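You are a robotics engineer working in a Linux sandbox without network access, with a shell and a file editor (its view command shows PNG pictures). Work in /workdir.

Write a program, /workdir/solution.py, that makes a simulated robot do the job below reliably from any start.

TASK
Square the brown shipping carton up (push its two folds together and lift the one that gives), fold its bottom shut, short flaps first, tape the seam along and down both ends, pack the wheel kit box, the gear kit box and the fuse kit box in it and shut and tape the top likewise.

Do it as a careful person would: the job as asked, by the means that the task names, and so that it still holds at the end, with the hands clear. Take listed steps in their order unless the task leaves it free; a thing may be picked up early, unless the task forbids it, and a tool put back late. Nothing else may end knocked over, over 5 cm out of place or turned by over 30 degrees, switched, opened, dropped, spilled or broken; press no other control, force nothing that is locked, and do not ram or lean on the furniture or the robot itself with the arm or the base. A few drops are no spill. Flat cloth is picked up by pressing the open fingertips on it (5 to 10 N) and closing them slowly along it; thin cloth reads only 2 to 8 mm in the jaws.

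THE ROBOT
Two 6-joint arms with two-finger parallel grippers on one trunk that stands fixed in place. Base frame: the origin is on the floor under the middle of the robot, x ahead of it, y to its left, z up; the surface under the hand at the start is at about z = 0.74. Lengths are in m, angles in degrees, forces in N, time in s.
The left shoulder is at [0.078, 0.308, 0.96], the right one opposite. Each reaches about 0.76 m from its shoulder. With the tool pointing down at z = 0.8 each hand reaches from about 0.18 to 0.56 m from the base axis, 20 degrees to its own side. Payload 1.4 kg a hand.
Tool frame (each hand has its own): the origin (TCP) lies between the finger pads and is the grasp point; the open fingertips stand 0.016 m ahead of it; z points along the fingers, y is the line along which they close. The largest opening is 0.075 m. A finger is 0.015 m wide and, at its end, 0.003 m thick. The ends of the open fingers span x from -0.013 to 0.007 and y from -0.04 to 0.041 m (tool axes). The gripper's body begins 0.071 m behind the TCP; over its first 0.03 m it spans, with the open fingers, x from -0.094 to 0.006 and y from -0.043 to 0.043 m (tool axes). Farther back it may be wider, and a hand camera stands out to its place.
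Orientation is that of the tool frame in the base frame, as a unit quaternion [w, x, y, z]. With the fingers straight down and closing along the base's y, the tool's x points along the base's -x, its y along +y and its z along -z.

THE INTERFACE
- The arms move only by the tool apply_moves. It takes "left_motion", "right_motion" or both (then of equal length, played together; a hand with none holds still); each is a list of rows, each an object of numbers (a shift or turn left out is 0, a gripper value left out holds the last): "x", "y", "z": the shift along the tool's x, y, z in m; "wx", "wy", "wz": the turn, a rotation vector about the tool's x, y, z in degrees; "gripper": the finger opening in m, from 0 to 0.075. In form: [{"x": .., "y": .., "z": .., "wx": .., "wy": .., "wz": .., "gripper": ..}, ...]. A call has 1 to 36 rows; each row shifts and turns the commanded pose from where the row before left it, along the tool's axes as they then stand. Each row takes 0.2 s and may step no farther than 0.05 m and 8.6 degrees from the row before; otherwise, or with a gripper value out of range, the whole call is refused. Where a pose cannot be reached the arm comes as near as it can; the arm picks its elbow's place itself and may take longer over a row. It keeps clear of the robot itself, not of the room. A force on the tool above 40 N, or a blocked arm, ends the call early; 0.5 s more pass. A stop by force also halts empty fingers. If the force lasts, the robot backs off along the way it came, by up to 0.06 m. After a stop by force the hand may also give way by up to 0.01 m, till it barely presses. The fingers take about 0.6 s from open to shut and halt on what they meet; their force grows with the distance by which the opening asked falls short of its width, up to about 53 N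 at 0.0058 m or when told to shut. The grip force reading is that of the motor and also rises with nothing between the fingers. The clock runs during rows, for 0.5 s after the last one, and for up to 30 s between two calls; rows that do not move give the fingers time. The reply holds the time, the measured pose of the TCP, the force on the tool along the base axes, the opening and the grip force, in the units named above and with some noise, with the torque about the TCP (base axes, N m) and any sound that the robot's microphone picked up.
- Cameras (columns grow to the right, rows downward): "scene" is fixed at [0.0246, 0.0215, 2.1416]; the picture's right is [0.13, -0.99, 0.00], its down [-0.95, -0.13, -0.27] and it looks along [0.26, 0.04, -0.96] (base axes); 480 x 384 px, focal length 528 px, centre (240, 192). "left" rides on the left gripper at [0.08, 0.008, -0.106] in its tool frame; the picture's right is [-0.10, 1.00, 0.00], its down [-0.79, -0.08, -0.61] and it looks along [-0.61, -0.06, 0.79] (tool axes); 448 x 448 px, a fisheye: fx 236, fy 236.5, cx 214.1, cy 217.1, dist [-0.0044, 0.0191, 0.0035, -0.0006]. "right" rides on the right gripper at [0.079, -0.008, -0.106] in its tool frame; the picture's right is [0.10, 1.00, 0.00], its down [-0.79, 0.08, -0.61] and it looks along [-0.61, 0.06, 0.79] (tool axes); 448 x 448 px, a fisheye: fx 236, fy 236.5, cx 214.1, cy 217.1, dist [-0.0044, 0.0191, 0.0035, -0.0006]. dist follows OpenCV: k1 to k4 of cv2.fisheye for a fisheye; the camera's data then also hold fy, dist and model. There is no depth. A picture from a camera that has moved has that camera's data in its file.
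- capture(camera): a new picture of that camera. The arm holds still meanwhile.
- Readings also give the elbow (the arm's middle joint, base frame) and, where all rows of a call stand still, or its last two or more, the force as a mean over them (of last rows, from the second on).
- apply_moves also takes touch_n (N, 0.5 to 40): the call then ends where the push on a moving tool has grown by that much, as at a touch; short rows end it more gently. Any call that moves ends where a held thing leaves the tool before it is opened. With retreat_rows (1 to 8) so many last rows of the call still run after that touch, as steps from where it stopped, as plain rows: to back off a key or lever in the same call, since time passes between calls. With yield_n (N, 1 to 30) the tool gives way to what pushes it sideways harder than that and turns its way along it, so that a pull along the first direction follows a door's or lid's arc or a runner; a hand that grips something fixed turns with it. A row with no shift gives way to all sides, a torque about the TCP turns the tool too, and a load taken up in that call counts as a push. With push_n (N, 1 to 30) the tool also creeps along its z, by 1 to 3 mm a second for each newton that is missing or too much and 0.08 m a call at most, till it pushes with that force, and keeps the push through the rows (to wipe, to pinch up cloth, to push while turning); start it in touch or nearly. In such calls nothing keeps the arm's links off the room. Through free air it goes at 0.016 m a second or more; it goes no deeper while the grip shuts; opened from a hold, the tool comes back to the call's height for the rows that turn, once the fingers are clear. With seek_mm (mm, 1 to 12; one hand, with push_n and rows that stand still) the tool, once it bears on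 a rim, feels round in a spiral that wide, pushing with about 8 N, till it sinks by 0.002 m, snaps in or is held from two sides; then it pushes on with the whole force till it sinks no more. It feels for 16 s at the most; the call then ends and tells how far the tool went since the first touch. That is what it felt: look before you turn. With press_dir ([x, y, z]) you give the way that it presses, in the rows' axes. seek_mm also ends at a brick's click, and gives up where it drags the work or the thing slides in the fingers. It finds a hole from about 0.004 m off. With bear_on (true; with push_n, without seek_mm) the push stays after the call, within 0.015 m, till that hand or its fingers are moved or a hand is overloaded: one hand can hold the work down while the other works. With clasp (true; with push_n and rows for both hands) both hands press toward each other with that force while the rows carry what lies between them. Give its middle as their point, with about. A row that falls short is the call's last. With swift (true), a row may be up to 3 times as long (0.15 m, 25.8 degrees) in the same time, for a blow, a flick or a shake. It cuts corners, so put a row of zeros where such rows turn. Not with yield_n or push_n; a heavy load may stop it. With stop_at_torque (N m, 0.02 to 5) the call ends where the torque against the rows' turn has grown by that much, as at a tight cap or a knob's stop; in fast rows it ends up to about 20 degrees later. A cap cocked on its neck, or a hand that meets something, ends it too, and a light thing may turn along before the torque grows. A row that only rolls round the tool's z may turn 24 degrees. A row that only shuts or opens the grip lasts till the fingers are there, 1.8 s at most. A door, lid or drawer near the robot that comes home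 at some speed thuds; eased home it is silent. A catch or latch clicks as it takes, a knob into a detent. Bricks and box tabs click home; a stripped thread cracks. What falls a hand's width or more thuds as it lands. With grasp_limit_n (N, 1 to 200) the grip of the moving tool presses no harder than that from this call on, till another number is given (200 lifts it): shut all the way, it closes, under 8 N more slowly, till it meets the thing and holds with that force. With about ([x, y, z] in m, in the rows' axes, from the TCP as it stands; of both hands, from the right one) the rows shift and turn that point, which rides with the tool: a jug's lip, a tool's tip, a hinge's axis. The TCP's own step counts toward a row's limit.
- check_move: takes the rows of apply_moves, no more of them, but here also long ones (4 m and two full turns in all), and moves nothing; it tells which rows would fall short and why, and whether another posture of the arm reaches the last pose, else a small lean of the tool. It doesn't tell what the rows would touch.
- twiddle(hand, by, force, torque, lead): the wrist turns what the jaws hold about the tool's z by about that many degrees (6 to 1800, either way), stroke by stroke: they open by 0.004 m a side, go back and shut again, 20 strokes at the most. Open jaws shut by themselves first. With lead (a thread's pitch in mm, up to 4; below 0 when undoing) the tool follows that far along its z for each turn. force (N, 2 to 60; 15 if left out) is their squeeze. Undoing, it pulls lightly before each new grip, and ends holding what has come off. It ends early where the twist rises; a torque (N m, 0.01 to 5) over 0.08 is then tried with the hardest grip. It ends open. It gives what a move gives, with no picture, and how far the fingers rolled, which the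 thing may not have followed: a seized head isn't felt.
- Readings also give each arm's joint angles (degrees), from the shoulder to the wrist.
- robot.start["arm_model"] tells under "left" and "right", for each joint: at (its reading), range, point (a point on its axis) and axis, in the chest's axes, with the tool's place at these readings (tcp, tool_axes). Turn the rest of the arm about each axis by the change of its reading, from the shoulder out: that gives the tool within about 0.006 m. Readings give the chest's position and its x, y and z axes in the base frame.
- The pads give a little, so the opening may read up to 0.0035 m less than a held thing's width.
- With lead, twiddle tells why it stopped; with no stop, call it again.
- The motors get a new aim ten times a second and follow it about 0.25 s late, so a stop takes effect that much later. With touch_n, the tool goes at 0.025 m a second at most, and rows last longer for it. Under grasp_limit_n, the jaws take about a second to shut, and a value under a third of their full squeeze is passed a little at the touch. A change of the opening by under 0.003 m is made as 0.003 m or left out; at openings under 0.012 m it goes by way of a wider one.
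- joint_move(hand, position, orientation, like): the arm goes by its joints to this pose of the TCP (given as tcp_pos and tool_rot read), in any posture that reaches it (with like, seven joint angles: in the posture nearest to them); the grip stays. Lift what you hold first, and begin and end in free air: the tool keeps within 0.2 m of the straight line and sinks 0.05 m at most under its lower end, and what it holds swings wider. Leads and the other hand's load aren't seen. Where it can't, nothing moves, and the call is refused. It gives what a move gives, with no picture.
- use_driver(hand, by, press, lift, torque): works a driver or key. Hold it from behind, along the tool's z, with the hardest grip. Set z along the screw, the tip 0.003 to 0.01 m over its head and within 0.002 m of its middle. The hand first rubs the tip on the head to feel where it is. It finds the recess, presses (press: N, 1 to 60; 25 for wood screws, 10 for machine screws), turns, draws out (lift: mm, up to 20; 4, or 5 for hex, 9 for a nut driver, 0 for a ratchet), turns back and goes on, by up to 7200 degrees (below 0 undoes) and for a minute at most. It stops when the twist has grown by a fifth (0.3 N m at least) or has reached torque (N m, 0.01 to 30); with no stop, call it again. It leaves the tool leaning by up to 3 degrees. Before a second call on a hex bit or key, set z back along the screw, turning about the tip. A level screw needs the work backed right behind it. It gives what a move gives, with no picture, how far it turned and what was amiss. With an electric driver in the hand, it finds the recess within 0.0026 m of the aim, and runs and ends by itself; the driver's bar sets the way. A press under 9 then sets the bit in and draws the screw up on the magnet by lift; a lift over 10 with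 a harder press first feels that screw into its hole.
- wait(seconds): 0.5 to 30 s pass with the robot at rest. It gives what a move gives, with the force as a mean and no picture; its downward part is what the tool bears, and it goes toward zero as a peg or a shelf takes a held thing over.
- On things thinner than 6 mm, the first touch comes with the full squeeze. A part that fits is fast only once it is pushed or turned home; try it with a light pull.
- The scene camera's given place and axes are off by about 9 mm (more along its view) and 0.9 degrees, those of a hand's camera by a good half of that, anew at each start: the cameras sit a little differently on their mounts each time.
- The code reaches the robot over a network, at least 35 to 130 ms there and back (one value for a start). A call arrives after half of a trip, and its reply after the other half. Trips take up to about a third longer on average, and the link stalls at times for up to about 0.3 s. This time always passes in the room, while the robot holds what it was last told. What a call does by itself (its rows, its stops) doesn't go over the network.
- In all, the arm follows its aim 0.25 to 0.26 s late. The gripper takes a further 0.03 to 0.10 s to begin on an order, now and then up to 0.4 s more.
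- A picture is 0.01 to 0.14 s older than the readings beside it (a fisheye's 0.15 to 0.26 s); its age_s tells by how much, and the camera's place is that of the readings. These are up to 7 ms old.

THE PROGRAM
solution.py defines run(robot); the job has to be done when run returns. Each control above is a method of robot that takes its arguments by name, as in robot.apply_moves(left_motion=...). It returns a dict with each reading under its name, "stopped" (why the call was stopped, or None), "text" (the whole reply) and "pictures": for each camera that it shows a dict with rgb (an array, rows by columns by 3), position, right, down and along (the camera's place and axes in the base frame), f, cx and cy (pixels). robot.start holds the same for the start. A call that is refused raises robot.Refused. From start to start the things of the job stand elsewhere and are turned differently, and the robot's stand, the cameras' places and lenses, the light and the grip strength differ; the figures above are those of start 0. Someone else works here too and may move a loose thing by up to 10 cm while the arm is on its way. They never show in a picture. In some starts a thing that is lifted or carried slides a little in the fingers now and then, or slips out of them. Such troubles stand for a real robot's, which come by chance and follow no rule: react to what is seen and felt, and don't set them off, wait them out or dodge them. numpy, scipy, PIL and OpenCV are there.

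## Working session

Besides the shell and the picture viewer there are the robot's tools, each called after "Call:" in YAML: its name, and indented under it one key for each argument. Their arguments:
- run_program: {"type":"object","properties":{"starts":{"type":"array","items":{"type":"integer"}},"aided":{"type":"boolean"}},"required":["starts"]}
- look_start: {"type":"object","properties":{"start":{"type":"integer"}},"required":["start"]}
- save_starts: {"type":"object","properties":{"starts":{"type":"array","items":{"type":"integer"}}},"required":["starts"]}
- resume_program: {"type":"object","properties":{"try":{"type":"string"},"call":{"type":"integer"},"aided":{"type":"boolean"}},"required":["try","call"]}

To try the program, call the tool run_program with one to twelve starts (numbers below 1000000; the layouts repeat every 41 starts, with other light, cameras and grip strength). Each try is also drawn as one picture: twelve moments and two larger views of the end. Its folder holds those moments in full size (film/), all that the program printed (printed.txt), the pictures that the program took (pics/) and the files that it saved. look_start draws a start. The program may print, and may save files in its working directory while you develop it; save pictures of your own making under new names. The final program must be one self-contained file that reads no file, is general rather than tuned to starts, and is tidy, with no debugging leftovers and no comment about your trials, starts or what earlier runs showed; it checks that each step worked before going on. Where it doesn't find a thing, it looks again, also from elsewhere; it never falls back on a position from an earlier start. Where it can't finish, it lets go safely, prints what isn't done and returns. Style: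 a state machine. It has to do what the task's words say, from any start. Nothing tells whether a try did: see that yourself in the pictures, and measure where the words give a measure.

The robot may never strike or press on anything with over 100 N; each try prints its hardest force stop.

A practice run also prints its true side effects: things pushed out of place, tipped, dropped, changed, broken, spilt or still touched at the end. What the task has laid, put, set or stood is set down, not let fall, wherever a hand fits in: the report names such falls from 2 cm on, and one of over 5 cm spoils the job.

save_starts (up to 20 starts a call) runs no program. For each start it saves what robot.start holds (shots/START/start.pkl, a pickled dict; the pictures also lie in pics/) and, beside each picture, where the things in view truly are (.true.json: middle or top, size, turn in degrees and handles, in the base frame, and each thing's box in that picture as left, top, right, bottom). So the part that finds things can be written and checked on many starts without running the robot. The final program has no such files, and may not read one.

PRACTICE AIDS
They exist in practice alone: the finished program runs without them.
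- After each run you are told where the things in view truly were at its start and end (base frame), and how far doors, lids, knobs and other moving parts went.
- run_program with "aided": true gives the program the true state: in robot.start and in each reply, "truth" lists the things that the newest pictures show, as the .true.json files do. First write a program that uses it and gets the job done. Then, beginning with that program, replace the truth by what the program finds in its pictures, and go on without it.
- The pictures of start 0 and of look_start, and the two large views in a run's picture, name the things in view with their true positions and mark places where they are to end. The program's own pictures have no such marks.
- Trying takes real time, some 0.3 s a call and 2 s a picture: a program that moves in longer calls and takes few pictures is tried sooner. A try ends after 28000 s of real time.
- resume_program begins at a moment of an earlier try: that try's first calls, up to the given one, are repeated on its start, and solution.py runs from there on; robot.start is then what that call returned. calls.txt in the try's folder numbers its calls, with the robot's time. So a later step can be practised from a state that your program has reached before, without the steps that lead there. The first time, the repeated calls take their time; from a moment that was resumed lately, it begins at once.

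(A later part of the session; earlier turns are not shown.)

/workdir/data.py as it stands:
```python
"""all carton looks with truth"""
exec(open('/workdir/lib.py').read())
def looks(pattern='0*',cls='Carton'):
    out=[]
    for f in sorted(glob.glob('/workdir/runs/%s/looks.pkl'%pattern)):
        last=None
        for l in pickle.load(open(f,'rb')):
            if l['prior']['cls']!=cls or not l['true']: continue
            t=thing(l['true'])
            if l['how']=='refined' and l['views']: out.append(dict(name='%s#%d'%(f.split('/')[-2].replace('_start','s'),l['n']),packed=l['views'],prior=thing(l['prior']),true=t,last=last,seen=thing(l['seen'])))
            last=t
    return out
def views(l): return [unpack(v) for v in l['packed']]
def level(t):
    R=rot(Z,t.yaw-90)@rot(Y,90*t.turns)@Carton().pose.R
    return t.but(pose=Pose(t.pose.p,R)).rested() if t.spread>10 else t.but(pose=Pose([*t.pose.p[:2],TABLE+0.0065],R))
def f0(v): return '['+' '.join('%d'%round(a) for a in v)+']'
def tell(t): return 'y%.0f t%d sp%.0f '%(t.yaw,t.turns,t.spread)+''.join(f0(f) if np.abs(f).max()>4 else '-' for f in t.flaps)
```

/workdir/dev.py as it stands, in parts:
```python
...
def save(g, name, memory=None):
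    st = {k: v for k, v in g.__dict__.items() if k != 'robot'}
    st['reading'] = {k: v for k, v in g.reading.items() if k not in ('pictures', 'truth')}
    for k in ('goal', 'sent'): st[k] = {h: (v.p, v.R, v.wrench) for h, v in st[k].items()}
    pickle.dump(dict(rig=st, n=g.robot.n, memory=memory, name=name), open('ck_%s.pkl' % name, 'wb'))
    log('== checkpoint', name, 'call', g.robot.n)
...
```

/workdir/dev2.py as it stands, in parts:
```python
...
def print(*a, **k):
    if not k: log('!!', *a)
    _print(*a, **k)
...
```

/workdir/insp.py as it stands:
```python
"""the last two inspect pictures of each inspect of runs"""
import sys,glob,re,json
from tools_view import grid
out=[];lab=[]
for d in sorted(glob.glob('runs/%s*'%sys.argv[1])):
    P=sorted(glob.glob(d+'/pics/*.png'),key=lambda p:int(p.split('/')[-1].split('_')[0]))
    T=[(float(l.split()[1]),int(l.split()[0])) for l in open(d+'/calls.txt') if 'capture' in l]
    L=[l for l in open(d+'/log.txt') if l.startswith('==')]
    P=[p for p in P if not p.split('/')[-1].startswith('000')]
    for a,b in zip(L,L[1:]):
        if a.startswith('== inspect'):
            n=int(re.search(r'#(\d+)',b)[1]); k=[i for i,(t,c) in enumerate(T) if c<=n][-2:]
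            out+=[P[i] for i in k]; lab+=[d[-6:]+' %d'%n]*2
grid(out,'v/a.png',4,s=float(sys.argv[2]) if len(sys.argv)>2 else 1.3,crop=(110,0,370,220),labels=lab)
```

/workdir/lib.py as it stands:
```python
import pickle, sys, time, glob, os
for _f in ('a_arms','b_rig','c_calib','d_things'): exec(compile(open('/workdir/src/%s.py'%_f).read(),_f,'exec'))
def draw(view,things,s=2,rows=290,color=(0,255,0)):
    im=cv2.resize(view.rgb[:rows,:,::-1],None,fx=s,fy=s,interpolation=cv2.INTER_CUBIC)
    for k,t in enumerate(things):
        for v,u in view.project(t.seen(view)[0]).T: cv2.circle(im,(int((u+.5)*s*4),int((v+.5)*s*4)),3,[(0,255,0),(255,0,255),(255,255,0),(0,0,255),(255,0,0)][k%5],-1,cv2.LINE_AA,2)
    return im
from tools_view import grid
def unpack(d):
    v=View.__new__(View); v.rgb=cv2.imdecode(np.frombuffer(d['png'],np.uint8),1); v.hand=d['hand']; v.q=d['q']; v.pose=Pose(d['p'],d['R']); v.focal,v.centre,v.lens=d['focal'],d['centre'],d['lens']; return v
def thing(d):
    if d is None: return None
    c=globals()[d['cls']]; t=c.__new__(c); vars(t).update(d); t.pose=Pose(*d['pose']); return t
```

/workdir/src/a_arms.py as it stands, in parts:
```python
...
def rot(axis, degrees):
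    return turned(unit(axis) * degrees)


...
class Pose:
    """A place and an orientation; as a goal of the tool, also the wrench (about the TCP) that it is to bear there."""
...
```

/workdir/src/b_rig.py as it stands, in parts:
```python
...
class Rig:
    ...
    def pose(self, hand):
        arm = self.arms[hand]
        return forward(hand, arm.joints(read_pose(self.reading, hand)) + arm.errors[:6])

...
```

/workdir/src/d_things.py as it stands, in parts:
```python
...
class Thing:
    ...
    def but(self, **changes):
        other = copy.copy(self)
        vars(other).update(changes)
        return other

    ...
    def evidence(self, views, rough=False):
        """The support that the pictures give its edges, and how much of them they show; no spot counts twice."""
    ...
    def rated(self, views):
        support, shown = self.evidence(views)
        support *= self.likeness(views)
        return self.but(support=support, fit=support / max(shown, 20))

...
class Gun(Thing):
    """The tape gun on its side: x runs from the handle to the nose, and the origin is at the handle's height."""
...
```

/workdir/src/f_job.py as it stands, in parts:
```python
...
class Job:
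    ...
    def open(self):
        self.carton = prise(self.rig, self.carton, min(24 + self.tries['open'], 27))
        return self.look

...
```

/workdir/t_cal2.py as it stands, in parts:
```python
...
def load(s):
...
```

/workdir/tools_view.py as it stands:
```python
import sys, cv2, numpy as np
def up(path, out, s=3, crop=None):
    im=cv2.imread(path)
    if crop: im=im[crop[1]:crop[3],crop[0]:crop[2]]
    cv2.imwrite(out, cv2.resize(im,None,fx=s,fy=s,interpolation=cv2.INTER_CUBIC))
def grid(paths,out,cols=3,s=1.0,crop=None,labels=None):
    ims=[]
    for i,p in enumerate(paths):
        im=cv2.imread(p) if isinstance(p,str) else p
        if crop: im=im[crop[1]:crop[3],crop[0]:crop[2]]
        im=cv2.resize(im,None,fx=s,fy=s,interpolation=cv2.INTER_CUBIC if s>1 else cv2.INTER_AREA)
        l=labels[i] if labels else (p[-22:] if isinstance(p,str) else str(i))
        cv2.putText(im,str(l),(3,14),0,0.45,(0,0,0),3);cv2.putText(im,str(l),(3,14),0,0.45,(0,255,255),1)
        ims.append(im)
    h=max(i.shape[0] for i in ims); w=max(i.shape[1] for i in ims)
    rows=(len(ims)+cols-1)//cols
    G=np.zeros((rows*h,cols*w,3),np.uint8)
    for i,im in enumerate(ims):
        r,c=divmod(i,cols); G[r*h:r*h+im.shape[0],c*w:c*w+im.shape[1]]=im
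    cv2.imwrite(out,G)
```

Call:
resume_program:
  try: "068_start64"
  call: 151
  aided: true

```text
start 64: the program ran to its end; ended at 419 s after 45 calls; force stops 0; side effects: order carton back bottom is still touched; order carton front bottom is still touched; order gun is still touched; picture: runs/069_start64/film.png
truly, at the start (base frame, m): brown shipping carton middle [0.435, -0.259, 0.742], turned -73.0 degrees; wheel kit box middle [0.475, 0.085, 0.765], turned -90.0 degrees; brown shipping carton inside top [0.392, -0.272, 0.818], turned -73.0 degrees; gear kit box middle [0.567, 0.085, 0.768], turned -90.0 degrees; fuse kit box middle [0.387, 0.085, 0.762], turned -90.0 degrees; oak board middle [0.4, 0.34, 0.865], turned -90.0 degrees; brown shipping carton left bottom flap middle [0.343, -0.25, 0.748], turned to 0.0 degrees (shut 90.0, open 0.0); brown shipping carton front bottom flap middle [0.35, -0.285, 0.742], turned to 0.0 degrees (shut 90.0, open 0.0); battery lead middle [0.494, 0.523, 0.854], turned -90.0 degrees; brown shipping carton left wall middle [0.425, -0.225, 0.748], turned to 2.0 degrees (shut 90.0, open 0.0); battery lead middle [0.53, 0.523, 0.854], turned -90.0 degrees; sanding block middle [0.56, 0.3, 0.865], turned -90.0 degrees; brown shipping carton back bottom flap middle [0.393, -0.428, 0.751], turned to 0.0 degrees (shut 90.0, open 0.0); brown shipping carton left top flap middle [0.506, -0.201, 0.748], turned to 0.0 degrees (shut 90.0, open 0.0); brown shipping carton back wall middle [0.478, -0.403, 0.751], turned to 178.0 degrees (shut 90.0, open 0.0); brown shipping carton front top flap middle [0.52, -0.233, 0.742], turned to 0.0 degrees (shut 90.0, open 0.0)
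truly, at the end (base frame, m): brown shipping carton middle [0.389, -0.189, 0.866], turned -52.0 degrees; wheel kit box middle [0.475, 0.085, 0.765], turned -90.0 degrees; brown shipping carton inside top [0.45, -0.142, 0.911], turned -52.0 degrees; gear kit box middle [0.567, 0.085, 0.768], turned -90.0 degrees; fuse kit box middle [0.387, 0.085, 0.762], turned -90.0 degrees; brown shipping carton left bottom flap middle [0.404, -0.087, 0.908], turned to 98.2 degrees (shut 90.0, open 0.0); brown shipping carton front bottom flap middle [0.419, -0.166, 0.917], turned to 90.5 degrees (shut 90.0, open 0.0); red tape gun middle [0.565, -0.278, 1.079], turned 101.0 degrees; brown shipping carton back bottom flap middle [0.484, -0.123, 0.917], turned to 90.5 degrees (shut 90.0, open 0.0); brown shipping carton left wall middle [0.382, -0.056, 0.866], turned to 87.5 degrees (shut 90.0, open 0.0); brown shipping carton back wall middle [0.514, -0.099, 0.866], turned to 92.5 degrees (shut 90.0, open 0.0); brown shipping carton right bottom flap middle [0.499, -0.201, 0.908], turned to 97.3 degrees (shut 90.0, open 0.0); brown shipping carton left top flap middle [0.382, -0.056, 0.782], turned to -0.0 degrees (shut 90.0, open 0.0); brown shipping carton front top flap middle [0.389, -0.189, 0.778], turned to 0.2 degrees (shut 90.0, open 0.0); brown shipping carton back top flap middle [0.513, -0.1, 0.778], turned to 1.5 degrees (shut 90.0, open 0.0); order board middle [0.475, 0.085, 0.744], turned -90.0 degrees
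truly, parts that move: brown shipping carton left bottom flap turns from 90 (shut) to 0 (open) degrees: 0 at the start, 0 to 162.6 on the way, 98.2 at the end; brown shipping carton front bottom flap turns from 90 (shut) to 0 (open) degrees: 0 at the start, -0.6 to 90.5 on the way, 90.5 at the end; brown shipping carton left wall turns from 90 (shut) to 0 (open) degrees: 2 at the start, 2 to 135 on the way, 87.5 at the end; brown shipping carton back bottom flap turns from 90 (shut) to 0 (open) degrees: 0 at the start, -4 to 90.7 on the way, 90.5 at the end; brown shipping carton left top flap turns from 90 (shut) to 0 (open) degrees: 0 at the start, 0 to 0 on the way, -0 at the end; brown shipping carton back wall turns from 90 (shut) to 0 (open) degrees: 178 at the start, 45 to 178 on the way, 92.5 at the end; brown shipping carton front top flap turns from 90 (shut) to 0 (open) degrees: 0 at the start, -0.6 to 4.6 on the way, 0.2 at the end; brown shipping carton back top flap turns from 90 (shut) to 0 (open) degrees: 0 at the start, -1.2 to 1.7 on the way, 1.5 at the end
```

```bash
cd /workdir && grep -E 'snap|>>|!!' runs/069_start64/log.txt | cut -c1-230; ls runs/069_start64/pics | tail -20
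```

```text
  snap before #181 roller [-4 -145 4] gun [-9 -3 -7] (93, 111.0) car [0.438 -0.142 0.862] y128 t1 sp87 [98 90 97 90]- [-1 0 -1] {}
   >> #182 rip
  snap touch #184 roller [-3 -124 5] gun [-9 -3 -7] (93, 108.0) car [0.438 -0.142 0.862] y128 t1 sp87 [98 90 97 90]- [-1 0 -1] {'rip': 1}
  snap press #187 roller [1 -139 3] gun [-5 -11 -5] (93, 108.0) car [0.438 -0.142 0.862] y128 t1 sp87 [98 90 97 90]- [-1 0 -1] {'rip': 1}
   >> #188 rip
  snap mid #190 roller [1 -138 25] gun [-3 -11 -4] (93, 108.0) car [0.438 -0.142 0.862] y128 t1 sp87 [98 90 97 90]- [-1 0 -1] {'rip': 2}
   >> #191 rsnap
  snap up #193 roller [-10 -39 70] gun [2 -19 -5] (91, 131.0) car [0.438 -0.142 0.862] y128 t1 sp88 [98 90 97 90]- [-1 0 -1] {'rip': 3, 'snap': 1}
  snap over #196 roller [-4 -104 72] gun [-9 -2 -6] (93, 101.0) car [0.438 -0.142 0.862] y128 t1 sp88 [98 90 97 90]- [-1 0 -1] {'rip': 3, 'snap': 1}
!! [('state', 1673), ('tape', 1433), ('tape', 1708)] SystemError()
217_right.json
217_right.png
218_scene.json
218_scene.png
220_right.json
220_right.png
221_scene.json
221_scene.png
223_right.json
223_right.png
224_scene.json
224_scene.png
226_right.json
226_right.png
227_scene.json
227_scene.png
229_right.json
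229_right.png
230_scene.json
230_scene.png
```

```bash
cd /workdir && ls runs/069_start64/pics/*.png | tail -14 | tr '\n' ' '; python3 - <<'E'
from tools_view import grid
import glob
P=sorted(glob.glob('runs/069_start64/pics/*_right.png'))[-6:]
grid(P,'v/a.png',3,s=1.1,labels=['before','touch','press','mid','up','over'])
E
```

```text
runs/069_start64/pics/206_right.png runs/069_start64/pics/210_right.png runs/069_start64/pics/214_right.png runs/069_start64/pics/215_scene.png runs/069_start64/pics/217_right.png runs/069_start64/pics/218_scene.png runs/069_start64/pics/220_right.png runs/069_start64/pics/221_scene.png runs/069_start64/pics/223_right.png runs/069_start64/pics/224_scene.png runs/069_start64/pics/226_right.png runs/069_start64/pics/227_scene.png runs/069_start64/pics/229_right.png runs/069_start64/pics/230_scene.png 
```

View /workdir/v/a.png

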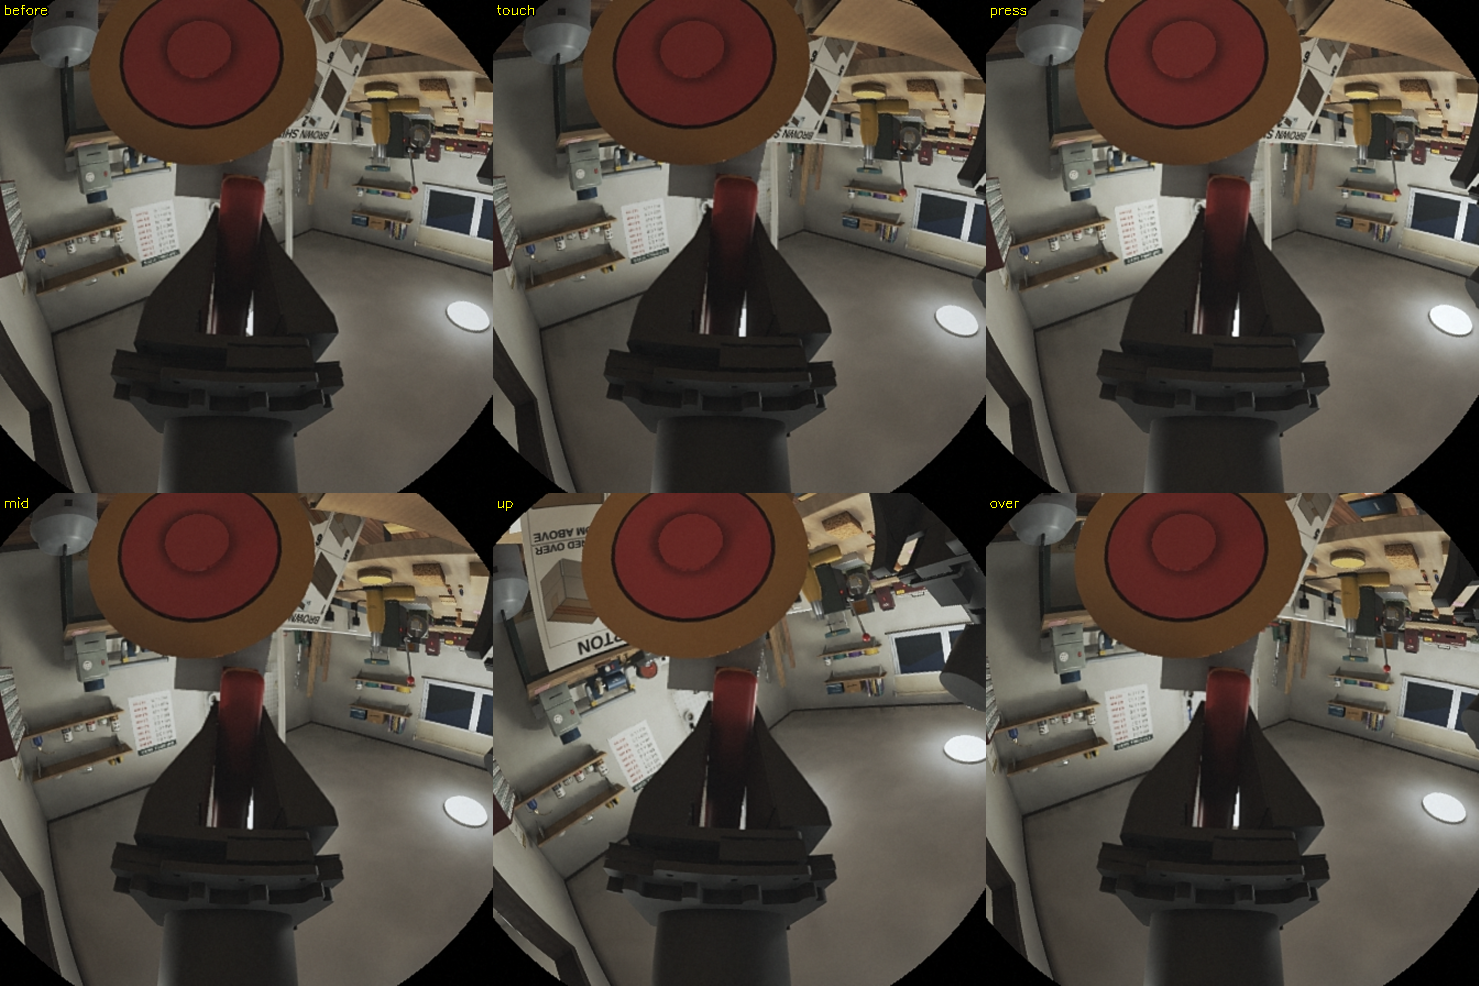

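```bash
cd /workdir && export OMP_NUM_THREADS=1 && python3 insp.py 068 1.3 && python3 -c "
from PIL import Image; print(Image.open('v/a.png').size)"
```

```text
(1352, 2002)
```

View /workdir/v/a.png

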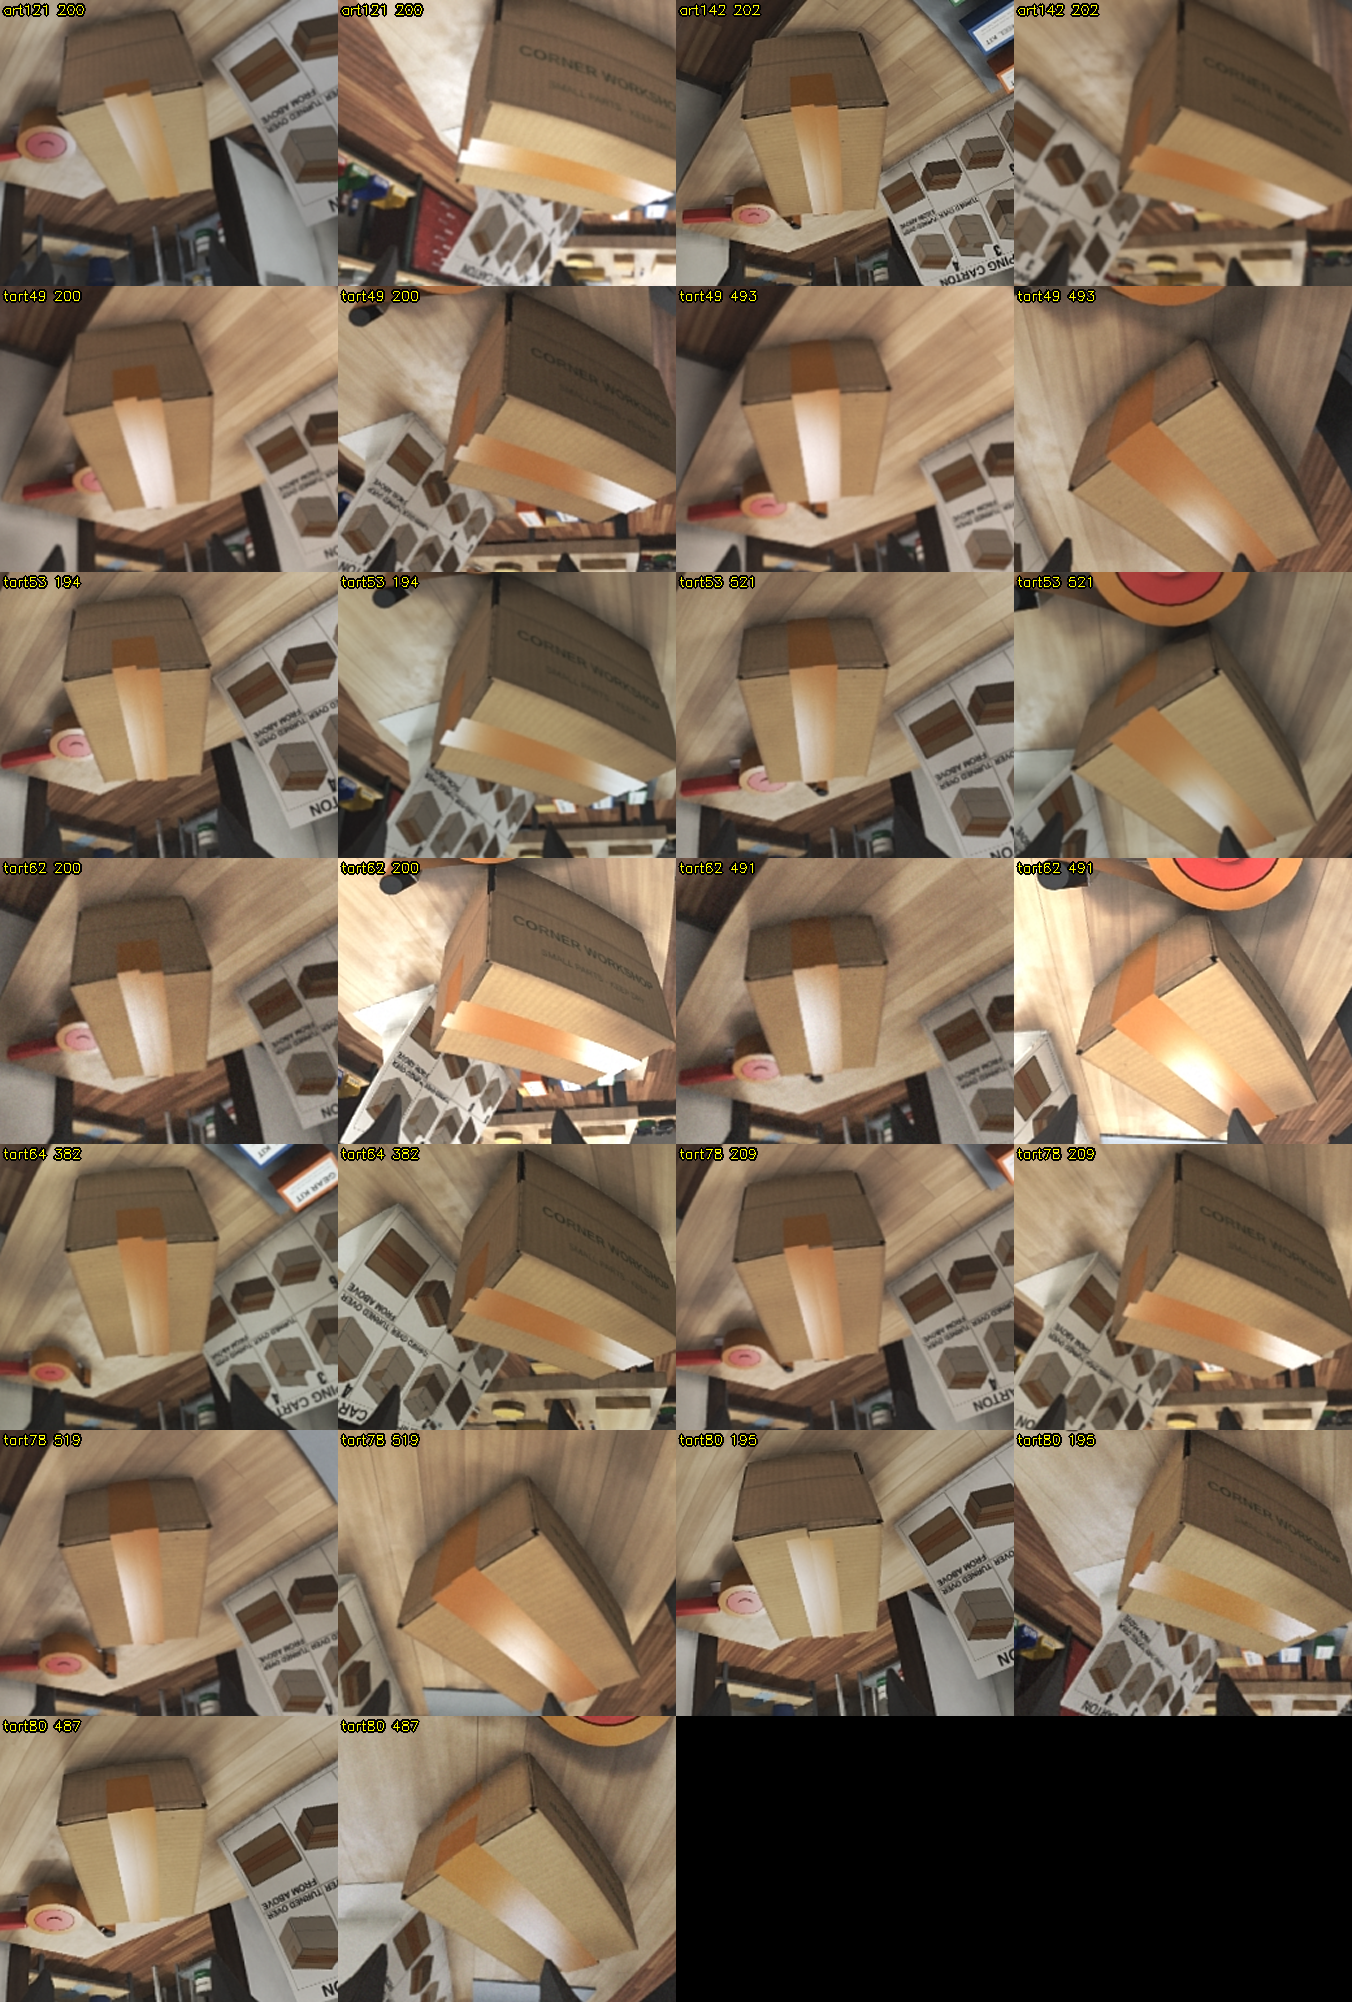

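```bash
cd /workdir && export OMP_NUM_THREADS=1 && sed -n 1,75p src/c_calib.py; cat t_see.py | head -40
```

```text
# ---------------------------------------------------------------- pictures

WAYS, VIEW_ROWS = 12, 290


class View:
    """A hand camera's picture, the joint angles that it was taken at, and the camera's pose."""

    def __init__(self, picture, hand, q):
        self.rgb, self.hand, self.q, self.pose = picture['rgb'], hand, q, None
        self.focal, self.centre = np.array([picture['f'], picture['fy']]), np.array([picture['cx'], picture['cy']])
        self.lens = np.r_[picture['dist'][::-1], 1]

    def rays(self, pixels):
        """Directions in the camera's own axes."""
        v = (np.asarray(pixels, float) - self.centre) / self.focal
        radius, angles = np.linalg.norm(v, axis=-1, keepdims=True) + 1e-9, np.linspace(0, 1.5, 400)
        angle = np.interp(radius, angles * np.polyval(self.lens, angles ** 2), angles)
        return np.concatenate([v / radius * np.sin(angle), np.cos(angle)], -1)

    def project(self, points):
        """The rows and the columns at which the points appear."""
        x, y, z = np.moveaxis(self.pose.local(points).astype(np.float32), -1, 0)
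        off = np.sqrt(x * x + y * y) + 1e-9
        angle = np.minimum(np.arctan2(off, z), 1.5)
        scale = angle * np.polyval(self.lens.astype(np.float32), angle * angle) / off
        return np.array([self.centre[1] + self.focal[1] * scale * y, self.centre[0] + self.focal[0] * scale * x])

    def clear(self):
        """Mask of the pixels that show neither the gripper nor the lens's rim."""
        mask = np.zeros(self.rgb.shape[:2], np.uint8)
        cv2.circle(mask, tuple(map(int, self.centre)), 245, 1, -1)
        gripper = [(142, 178), (166, 178), (170, 290), (262, 290), (262, 178), (290, 178), (378, 290), (335, 448),
                   (85, 448), (50, 290)]
        return cv2.fillPoly(mask, [np.array(gripper)], 0)

    def features(self):
        grey = cv2.createCLAHE(2.0, (6, 6)).apply(cv2.cvtColor(self.rgb, cv2.COLOR_RGB2GRAY))
        spots, marks = cv2.SIFT_create(1500, contrastThreshold=0.02).detectAndCompute(grey, self.clear)
        return self.rays([spot.pt for spot in spots]), np.sqrt(marks / marks.sum(1, keepdims=True))

    def edges(self):
        """For each direction and pixel, how much more a step or line runs that way than by chance: sharp, blurred."""
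        light = np.log(self.rgb[:VIEW_ROWS].astype(np.float32) + 12)
        image = light @ np.array([[1 / 3, 1, 0], [1 / 3, -1, 1], [1 / 3, 0, -1]], np.float32)
        y, x = np.mgrid[-8:9, -8:9]
        maps = []
        for way in np.arange(WAYS) * 180 / WAYS:
            along, across = x * cos(way) + y * sin(way), y * cos(way) - x * sin(way)
            bell = np.exp(-along ** 2 / 24 - across ** 2 / 2)
            kernels = bell * across, bell * (across ** 2 - np.average(across ** 2, weights=bell))
            maps.append(np.sqrt(sum(cv2.filter2D(image, -1, 2 * k / np.abs(k).sum()) ** 2 for k in kernels).sum(2)))
        maps = np.array(maps) / (0.04 + 1.3 * cv2.GaussianBlur(np.max(maps, 0), (0, 0), 3))
        maps = (maps - 0.35) * self.clear[:VIEW_ROWS]
        return maps, np.array([cv2.GaussianBlur(layer, (0, 0), 2) for layer in maps])

    def shows(self, points):
        return ndimage.map_coordinates(self.clear[:VIEW_ROWS], self.project(points), order=0) > 0

    def crossing(self, points, directions):
        """For edges through the points: their pixels, the number of the way that they run, and their normals."""
        at = self.project(points)
        angle = np.arctan2(*(self.project(points + 1e-3 * directions) - at))
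        return at, np.round(angle * WAYS / np.pi) % WAYS, np.array([np.cos(angle), -np.sin(angle)])

    def sample(self, way, at, rough=False):
        return ndimage.map_coordinates(self.edges[rough], np.broadcast_arrays(way, *at), order=0 if rough else 1)

    def support(self, points, directions, shifts=0.0, rough=False):
        """How well the picture bears out edges that run through the (slightly shifted) points in the directions."""
        return self.sample(self.crossing(*np.broadcast_arrays(points, directions))[1], self.project(points + shifts), rough)
"""t_see.py run n:how[:view] ... draws seen (green) over the views"""
exec(open('/workdir/data.py').read())
L=pickle.load(open(glob.glob('/workdir/runs/%s*/looks.pkl'%sys.argv[1])[0],'rb')); ims=[];lab=[]
for a in sys.argv[2].split(','):
    n,*k=a.split(':'); l=[l for l in L if l['n']>=int(n) and l['views']][0]
    for i,v in enumerate(l['views']):
        if k and str(i) not in k: continue
        ims.append(draw(unpack(v),[thing(l['seen'])] if len(sys.argv)<4 else [],s=1.3)); lab.append('%d %s %d'%(l['n'],v['hand'],i))
grid(ims,'/workdir/v/a.png',2,labels=lab)
```

```bash
cd /workdir && export OMP_NUM_THREADS=1 && python3 - <<'E'
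from PIL import Image
im=Image.open('v/a.png')
B=[(40,30,220,130),(1050,1750,1250,1920),(1060,620,1240,790),(400,350,540,490),(40,310,220,430),(720,1470,900,1570)]
out=Image.new('RGB',(1500,1000))
for i,b in enumerate(B):
    c=im.crop(b); s=min(500/c.width,500/c.height); out.paste(c.resize((int(c.width*s),int(c.height*s)),Image.LANCZOS),(i%3*500,i//3*500))
out.save('v/b.png')
E
```

```text
(no output)
```

View /workdir/v/b.png

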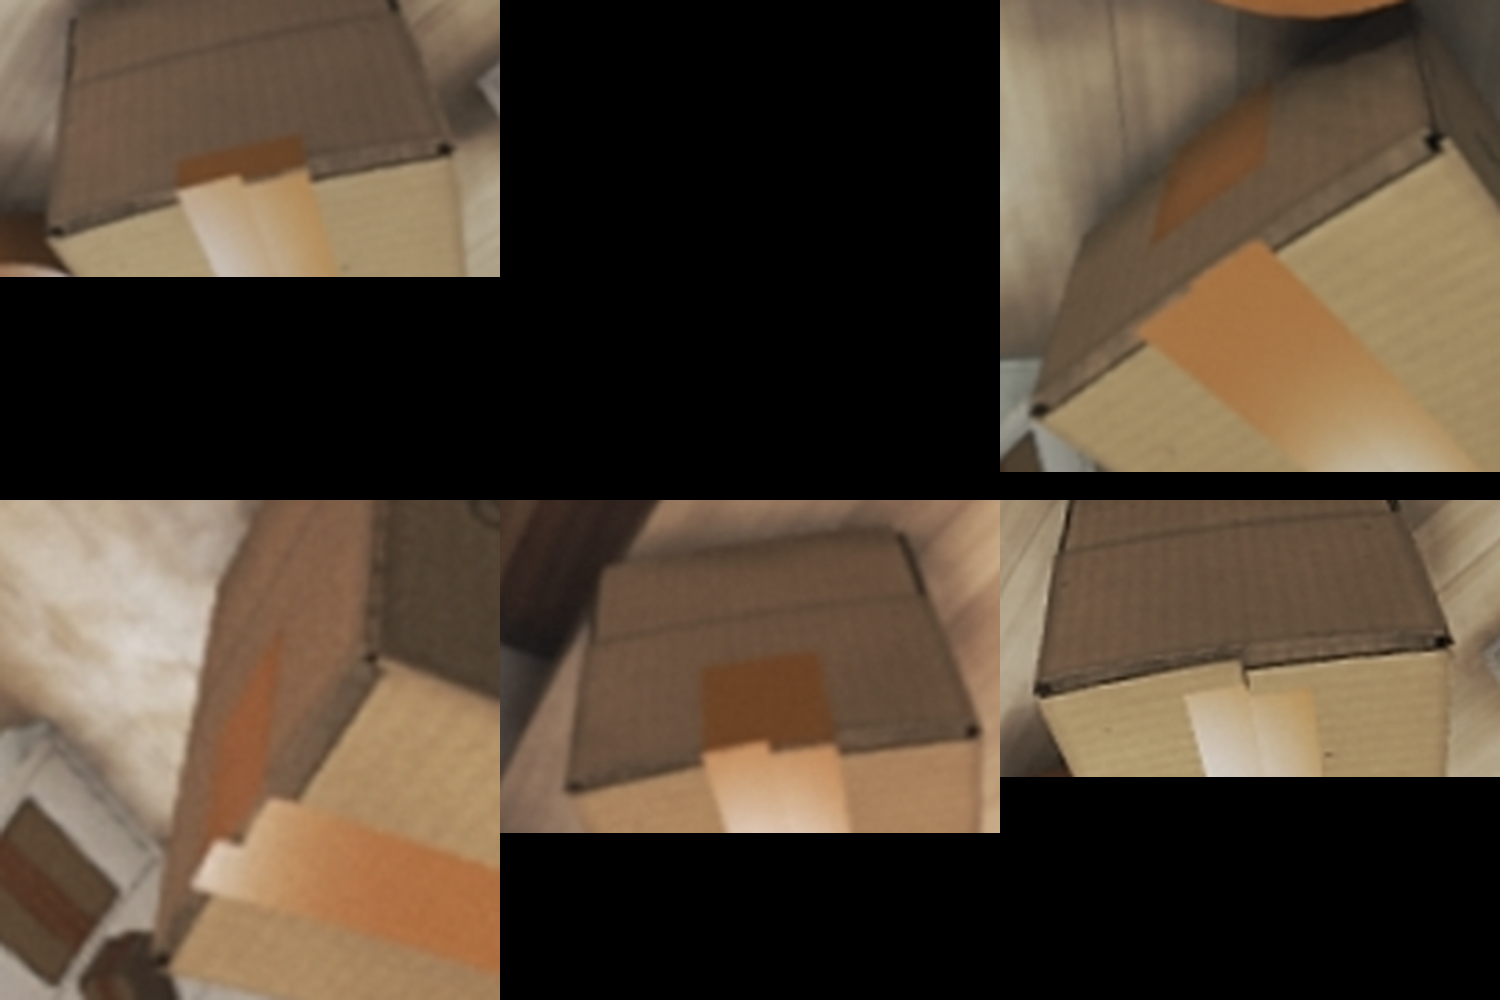

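```bash
cd /workdir && export OMP_NUM_THREADS=1 && cat data.py; sed -n 75,200p src/c_calib.py
```

```text
"""all carton looks with truth"""
exec(open('/workdir/lib.py').read())
def looks(pattern='0*',cls='Carton'):
    out=[]
    for f in sorted(glob.glob('/workdir/runs/%s/looks.pkl'%pattern)):
        last=None
        for l in pickle.load(open(f,'rb')):
            if l['prior']['cls']!=cls or not l['true']: continue
            t=thing(l['true'])
            if l['how']=='refined' and l['views']: out.append(dict(name='%s#%d'%(f.split('/')[-2].replace('_start','s'),l['n']),packed=l['views'],prior=thing(l['prior']),true=t,last=last,seen=thing(l['seen'])))
            last=t
    return out
def views(l): return [unpack(v) for v in l['packed']]
def level(t):
    R=rot(Z,t.yaw-90)@rot(Y,90*t.turns)@Carton().pose.R
    return t.but(pose=Pose(t.pose.p,R)).rested() if t.spread>10 else t.but(pose=Pose([*t.pose.p[:2],TABLE+0.0065],R))
def f0(v): return '['+' '.join('%d'%round(a) for a in v)+']'
def tell(t): return 'y%.0f t%d sp%.0f '%(t.yaw,t.turns,t.spread)+''.join(f0(f) if np.abs(f).max()>4 else '-' for f in t.flaps)
        return self.sample(self.crossing(*np.broadcast_arrays(points, directions))[1], self.project(points + shifts), rough)

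    def colours(self, points):
        at = self.project(points)
        return np.stack([ndimage.map_coordinates(self.rgb[..., k], at, float, 1) for k in range(3)], -1)


def camera_pose(hand, q, mount, errors):
    """The camera's pose, given the errors of the joints' zeros (6), of its mount's turn (3) and of its place (3)."""
    return forward(hand, q + errors[:6]) @ Pose(mount.p + errors[9:], mount.R @ turned(errors[6:9]))


def matches(views):
    """Spots of the room that two views share: the views' numbers and the ray in each."""
    found, out = [view.features() for view in views], []
    for i, j in itertools.combinations(range(len(views)), 2):
        likeness = found[i][1] @ found[j][1].T
        best = likeness.argmax(1)
        second, first = np.partition(likeness, -2, axis=1)[:, -2:].T
        good = (likeness.argmax(0)[best] == np.arange(len(best))) & (1 - first < 0.6 * (1 - second))
        out.append((np.full(good.sum(), i), np.full(good.sum(), j), found[i][0][good], found[j][0][best[good]]))
    return [np.concatenate(column) for column in zip(*out)]


def calibrate(views, mounts):
    """The errors of both arms (see camera_pose) with which all views agree best, and the share of spots that agree."""
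    i, j, a, b = matches(views)
    n, rows = len(views), np.arange(len(i))
    spread = np.r_[np.tile([1.0, 0.6, 0.6, 1.5, 1.5, 2.5] + [0.4] * 3 + [0.004] * 3, 2),
                   np.tile([0.2] * 3 + [0.0007] * 3, n)]
    x = np.zeros(len(spread))
    for scale in np.geomspace(0.08, 0.002, 12).tolist() + [0.002] * 4:
        R, p, chain = np.zeros((n, 3, 3)), np.zeros((n, 3)), np.c_[np.zeros((6 * n, 24)), np.eye(6 * n)]
        for k, view in enumerate(views):
            first = 12 * HANDS.index(view.hand)
            errors, slack = x[first:first + 12], x[24 + 6 * k:30 + 6 * k]
            pose = camera_pose(view.hand, view.q, mounts[view.hand], errors)
            R[k], p[k] = turned(slack[:3]) @ pose.R, pose.p + slack[3:]
            for m, step in enumerate(1e-3 * np.eye(12)):
                other = camera_pose(view.hand, view.q, mounts[view.hand], errors + step)
                chain[6 * k:6 * k + 6, first + m] = 1e3 * np.r_[rotvec(other.R @ pose.R.T), other.p - pose.p]
        u, v, base = np.einsum('nij,nj->ni', R[i], a), np.einsum('nij,nj->ni', R[j], b), p[j] - p[i]
        normal = np.cross(u, v)
        size = np.sqrt((np.cross(base, u) ** 2 + np.cross(base, v) ** 2).sum(1))
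        miss = (base * normal).sum(1) / size
        shift = normal / size[:, None] - base * (miss / (base ** 2).sum(1))[:, None]
        slope = np.zeros((len(i), n, 6))
        slope[rows, i] = np.c_[np.radians(np.cross(u, np.cross(v, base))) / size[:, None], -shift]
        slope[rows, j] = np.c_[np.radians(np.cross(v, np.cross(base, u))) / size[:, None], shift]
        weight = 1 / (scale * (1 + (miss / scale) ** 2))
        slope = slope.reshape(len(i), -1) * weight[:, None]
        x -= np.linalg.solve(chain.T @ (slope.T @ slope) @ chain + np.diag(spread ** -2),
                             chain.T @ (slope.T @ (miss * weight)) + x / spread ** 2)
    return {hand: x[12 * k:12 * k + 12] for k, hand in enumerate(HANDS)}, np.mean(np.abs(miss) < 0.004)
```

```bash
cd /workdir && export OMP_NUM_THREADS=1 && cat lib.py | head -40; cat > t_hand.py <<'E'
exec(open('/workdir/data.py').read())
from scipy.optimize import minimize
ims=[];lab=[]
def shifted(g,v):
    grip=np.array(Gun.GRIP)
    return g.but(pose=g.pose@Pose(grip+[v[0]/1000,v[1]/1000,v[2]/1000],rot(Y,v[3]))@Pose(-grip,np.eye(3)))
for f in sorted(glob.glob('/workdir/runs/%s*/looks.pkl'%sys.argv[1])):
    for l in pickle.load(open(f,'rb')):
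        if l['how']!='inhand' or l['prior']['cls']!='Gun': continue
        v=unpack(l['views'][0]); g=thing(l['prior']); t=l['truth']
        best_=max(((shifted(g,(x,0,z,d)).evidence([v],True)[0],x,z,d) for x in range(-12,13,3) for z in range(-9,10,3) for d in range(-4,16,2)))
        r=minimize(lambda p:-shifted(g,p).evidence([v])[0],[best_[1],0,best_[2],best_[3]],method='Nelder-Mead',options=dict(initial_simplex=np.array([best_[1],0,best_[2],best_[3]])+np.r_[np.zeros((1,4)),1.5*np.eye(4)],xatol=0.1,fatol=0.01))
        s=shifted(g,r.x).rated([v])
        tilt=lambda g: math.degrees(math.acos(g.pose.R[2,2]))
        print(f.split('/')[-2][-4:],l['n'],np.round(r.x,1),'fit %.2f'%s.fit,'tilt true %s model %.1f fitted %.1f'%(t and t['tilt'],tilt(g),tilt(s)))
        if len(ims)<6 and l['n']%3==0: ims.append(draw(v,[s],s=1.2)); lab.append('%s %d'%(f.split('/')[-2][-4:],l['n']))
grid(ims,'/workdir/v/a.png',3,labels=lab)
E
python3 t_hand.py 068
```

```text
import pickle, sys, time, glob, os
for _f in ('a_arms','b_rig','c_calib','d_things'): exec(compile(open('/workdir/src/%s.py'%_f).read(),_f,'exec'))
def draw(view,things,s=2,rows=290,color=(0,255,0)):
    im=cv2.resize(view.rgb[:rows,:,::-1],None,fx=s,fy=s,interpolation=cv2.INTER_CUBIC)
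    for k,t in enumerate(things):
        for v,u in view.project(t.seen(view)[0]).T: cv2.circle(im,(int((u+.5)*s*4),int((v+.5)*s*4)),3,[(0,255,0),(255,0,255),(255,255,0),(0,0,255),(255,0,0)][k%5],-1,cv2.LINE_AA,2)
    return im
from tools_view import grid
def unpack(d):
    v=View.__new__(View); v.rgb=cv2.imdecode(np.frombuffer(d['png'],np.uint8),1); v.hand=d['hand']; v.q=d['q']; v.pose=Pose(d['p'],d['R']); v.focal,v.centre,v.lens=d['focal'],d['centre'],d['lens']; return v
def thing(d):
    if d is None: return None
    c=globals()[d['cls']]; t=c.__new__(c); vars(t).update(d); t.pose=Pose(*d['pose']); return t
t121 162 [ 2.3  0.9 -8.2 -1.4] fit 0.58 tilt true 94 model 90.1 fitted 88.7
t121 182 [ 5.5 -1.2 -7.2 -1.8] fit 0.49 tilt true 94 model 90.5 fitted 88.8
t142 170 [ 0.2  1.2 -0.1  1.8] fit 0.53 tilt true 95 model 91.7 fitted 93.5
t142 187 [ 0.1 -2.5 -6.7 -3. ] fit 0.54 tilt true 96 model 93.2 fitted 90.1
rt49 169 [2.5 0.5 0.8 0.5] fit 0.57 tilt true 95 model 91.7 fitted 92.2
rt49 186 [ 3.6 -0.4 -0.7  1.9] fit 0.38 tilt true 95 model 92.0 fitted 93.9
rt49 466 [ 4.9  0.9 -2.4 -1.3] fit 0.54 tilt true 93 model 89.1 fitted 87.8
rt49 479 [ 9.1  0.  -8.2 -4.4] fit 0.39 tilt true 93 model 90.2 fitted 85.8
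rt53 163 [ 0.1 -0.1  6.6  4.7] fit 0.51 tilt true 96 model 89.8 fitted 94.5
rt53 180 [ 6.1 -0.3  0.8 -0.5] fit 0.53 tilt true 96 model 90.3 fitted 89.9
rt53 458 [2.5 0.4 3.5 6.2] fit 0.55 tilt true 99 model 89.6 fitted 95.8
rt53 494 [6.  0.4 3.8 4.3] fit 0.54 tilt true 95 model 89.4 fitted 93.8
rt53 507 [12.3 -1.4  6.3  4.6] fit 0.50 tilt true 94 model 90.3 fitted 94.9
rt62 169 [-0.5  1.5  2.6  2. ] fit 0.54 tilt true 93 model 89.5 fitted 91.5
rt62 186 [12.5 -1.2 -7.7 -3.6] fit 0.33 tilt true 92 model 90.4 fitted 86.8
rt62 464 [ 2.4  1.2 -3.1  0.2] fit 0.56 tilt true 92 model 89.2 fitted 89.4
rt62 477 [11.7 -0.4  0.6  2.9] fit 0.35 tilt true 92 model 90.0 fitted 92.9
rt64 179 [-0.8 -0.5 -8.   0.5] fit 0.59 tilt true 93 model 89.3 fitted 89.8
rt64 209 [-1.9 -0.4  0.7  3.9] fit 0.60 tilt true 93 model 88.8 fitted 92.8
rt64 246 [-0.8 -1.1 -7.9  4.8] fit 0.59 tilt true 98 model 89.2 fitted 94.0
rt64 276 [-0.5 -0.5 -8.4 -1.6] fit 0.57 tilt true 94 model 89.9 fitted 88.3
rt64 306 [-0.2  0.2 -3.2  2.7] fit 0.60 tilt true 94 model 89.6 fitted 92.3
rt64 350 [0.2 0.1 0.6 2.2] fit 0.60 tilt true 94 model 89.4 fitted 91.6
rt64 367 [ 3.4 -0.6  0.7  3.6] fit 0.34 tilt true 94 model 90.2 fitted 93.8
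rt78 177 [0.4 0.6 2.9 3.9] fit 0.54 tilt true 96 model 92.0 fitted 96.0
rt78 194 [ 3.1 -2.4 -4.2 -1.1] fit 0.49 tilt true 96 model 92.5 fitted 91.4
rt78 490 [-2.6  1.1  2.9  4.2] fit 0.57 tilt true 94 model 89.1 fitted 93.4
rt78 504 [ 1.5 -2.  -5.4 -2.1] fit 0.51 tilt true 94 model 90.2 fitted 88.0
rt80 163 [ 3.1  0.5 -5.7  1.9] fit 0.58 tilt true 96 model 89.8 fitted 91.7
rt80 180 [ 6.2 -0.7 -5.8  3.8] fit 0.36 tilt true 97 model 90.8 fitted 94.6
rt80 458 [0.3 0.6 3.1 4.4] fit 0.56 tilt true 94 model 89.9 fitted 94.3
rt80 472 [ 3.5 -0.1 -2.9  2.6] fit 0.35 tilt true 94 model 90.2 fitted 92.8
```

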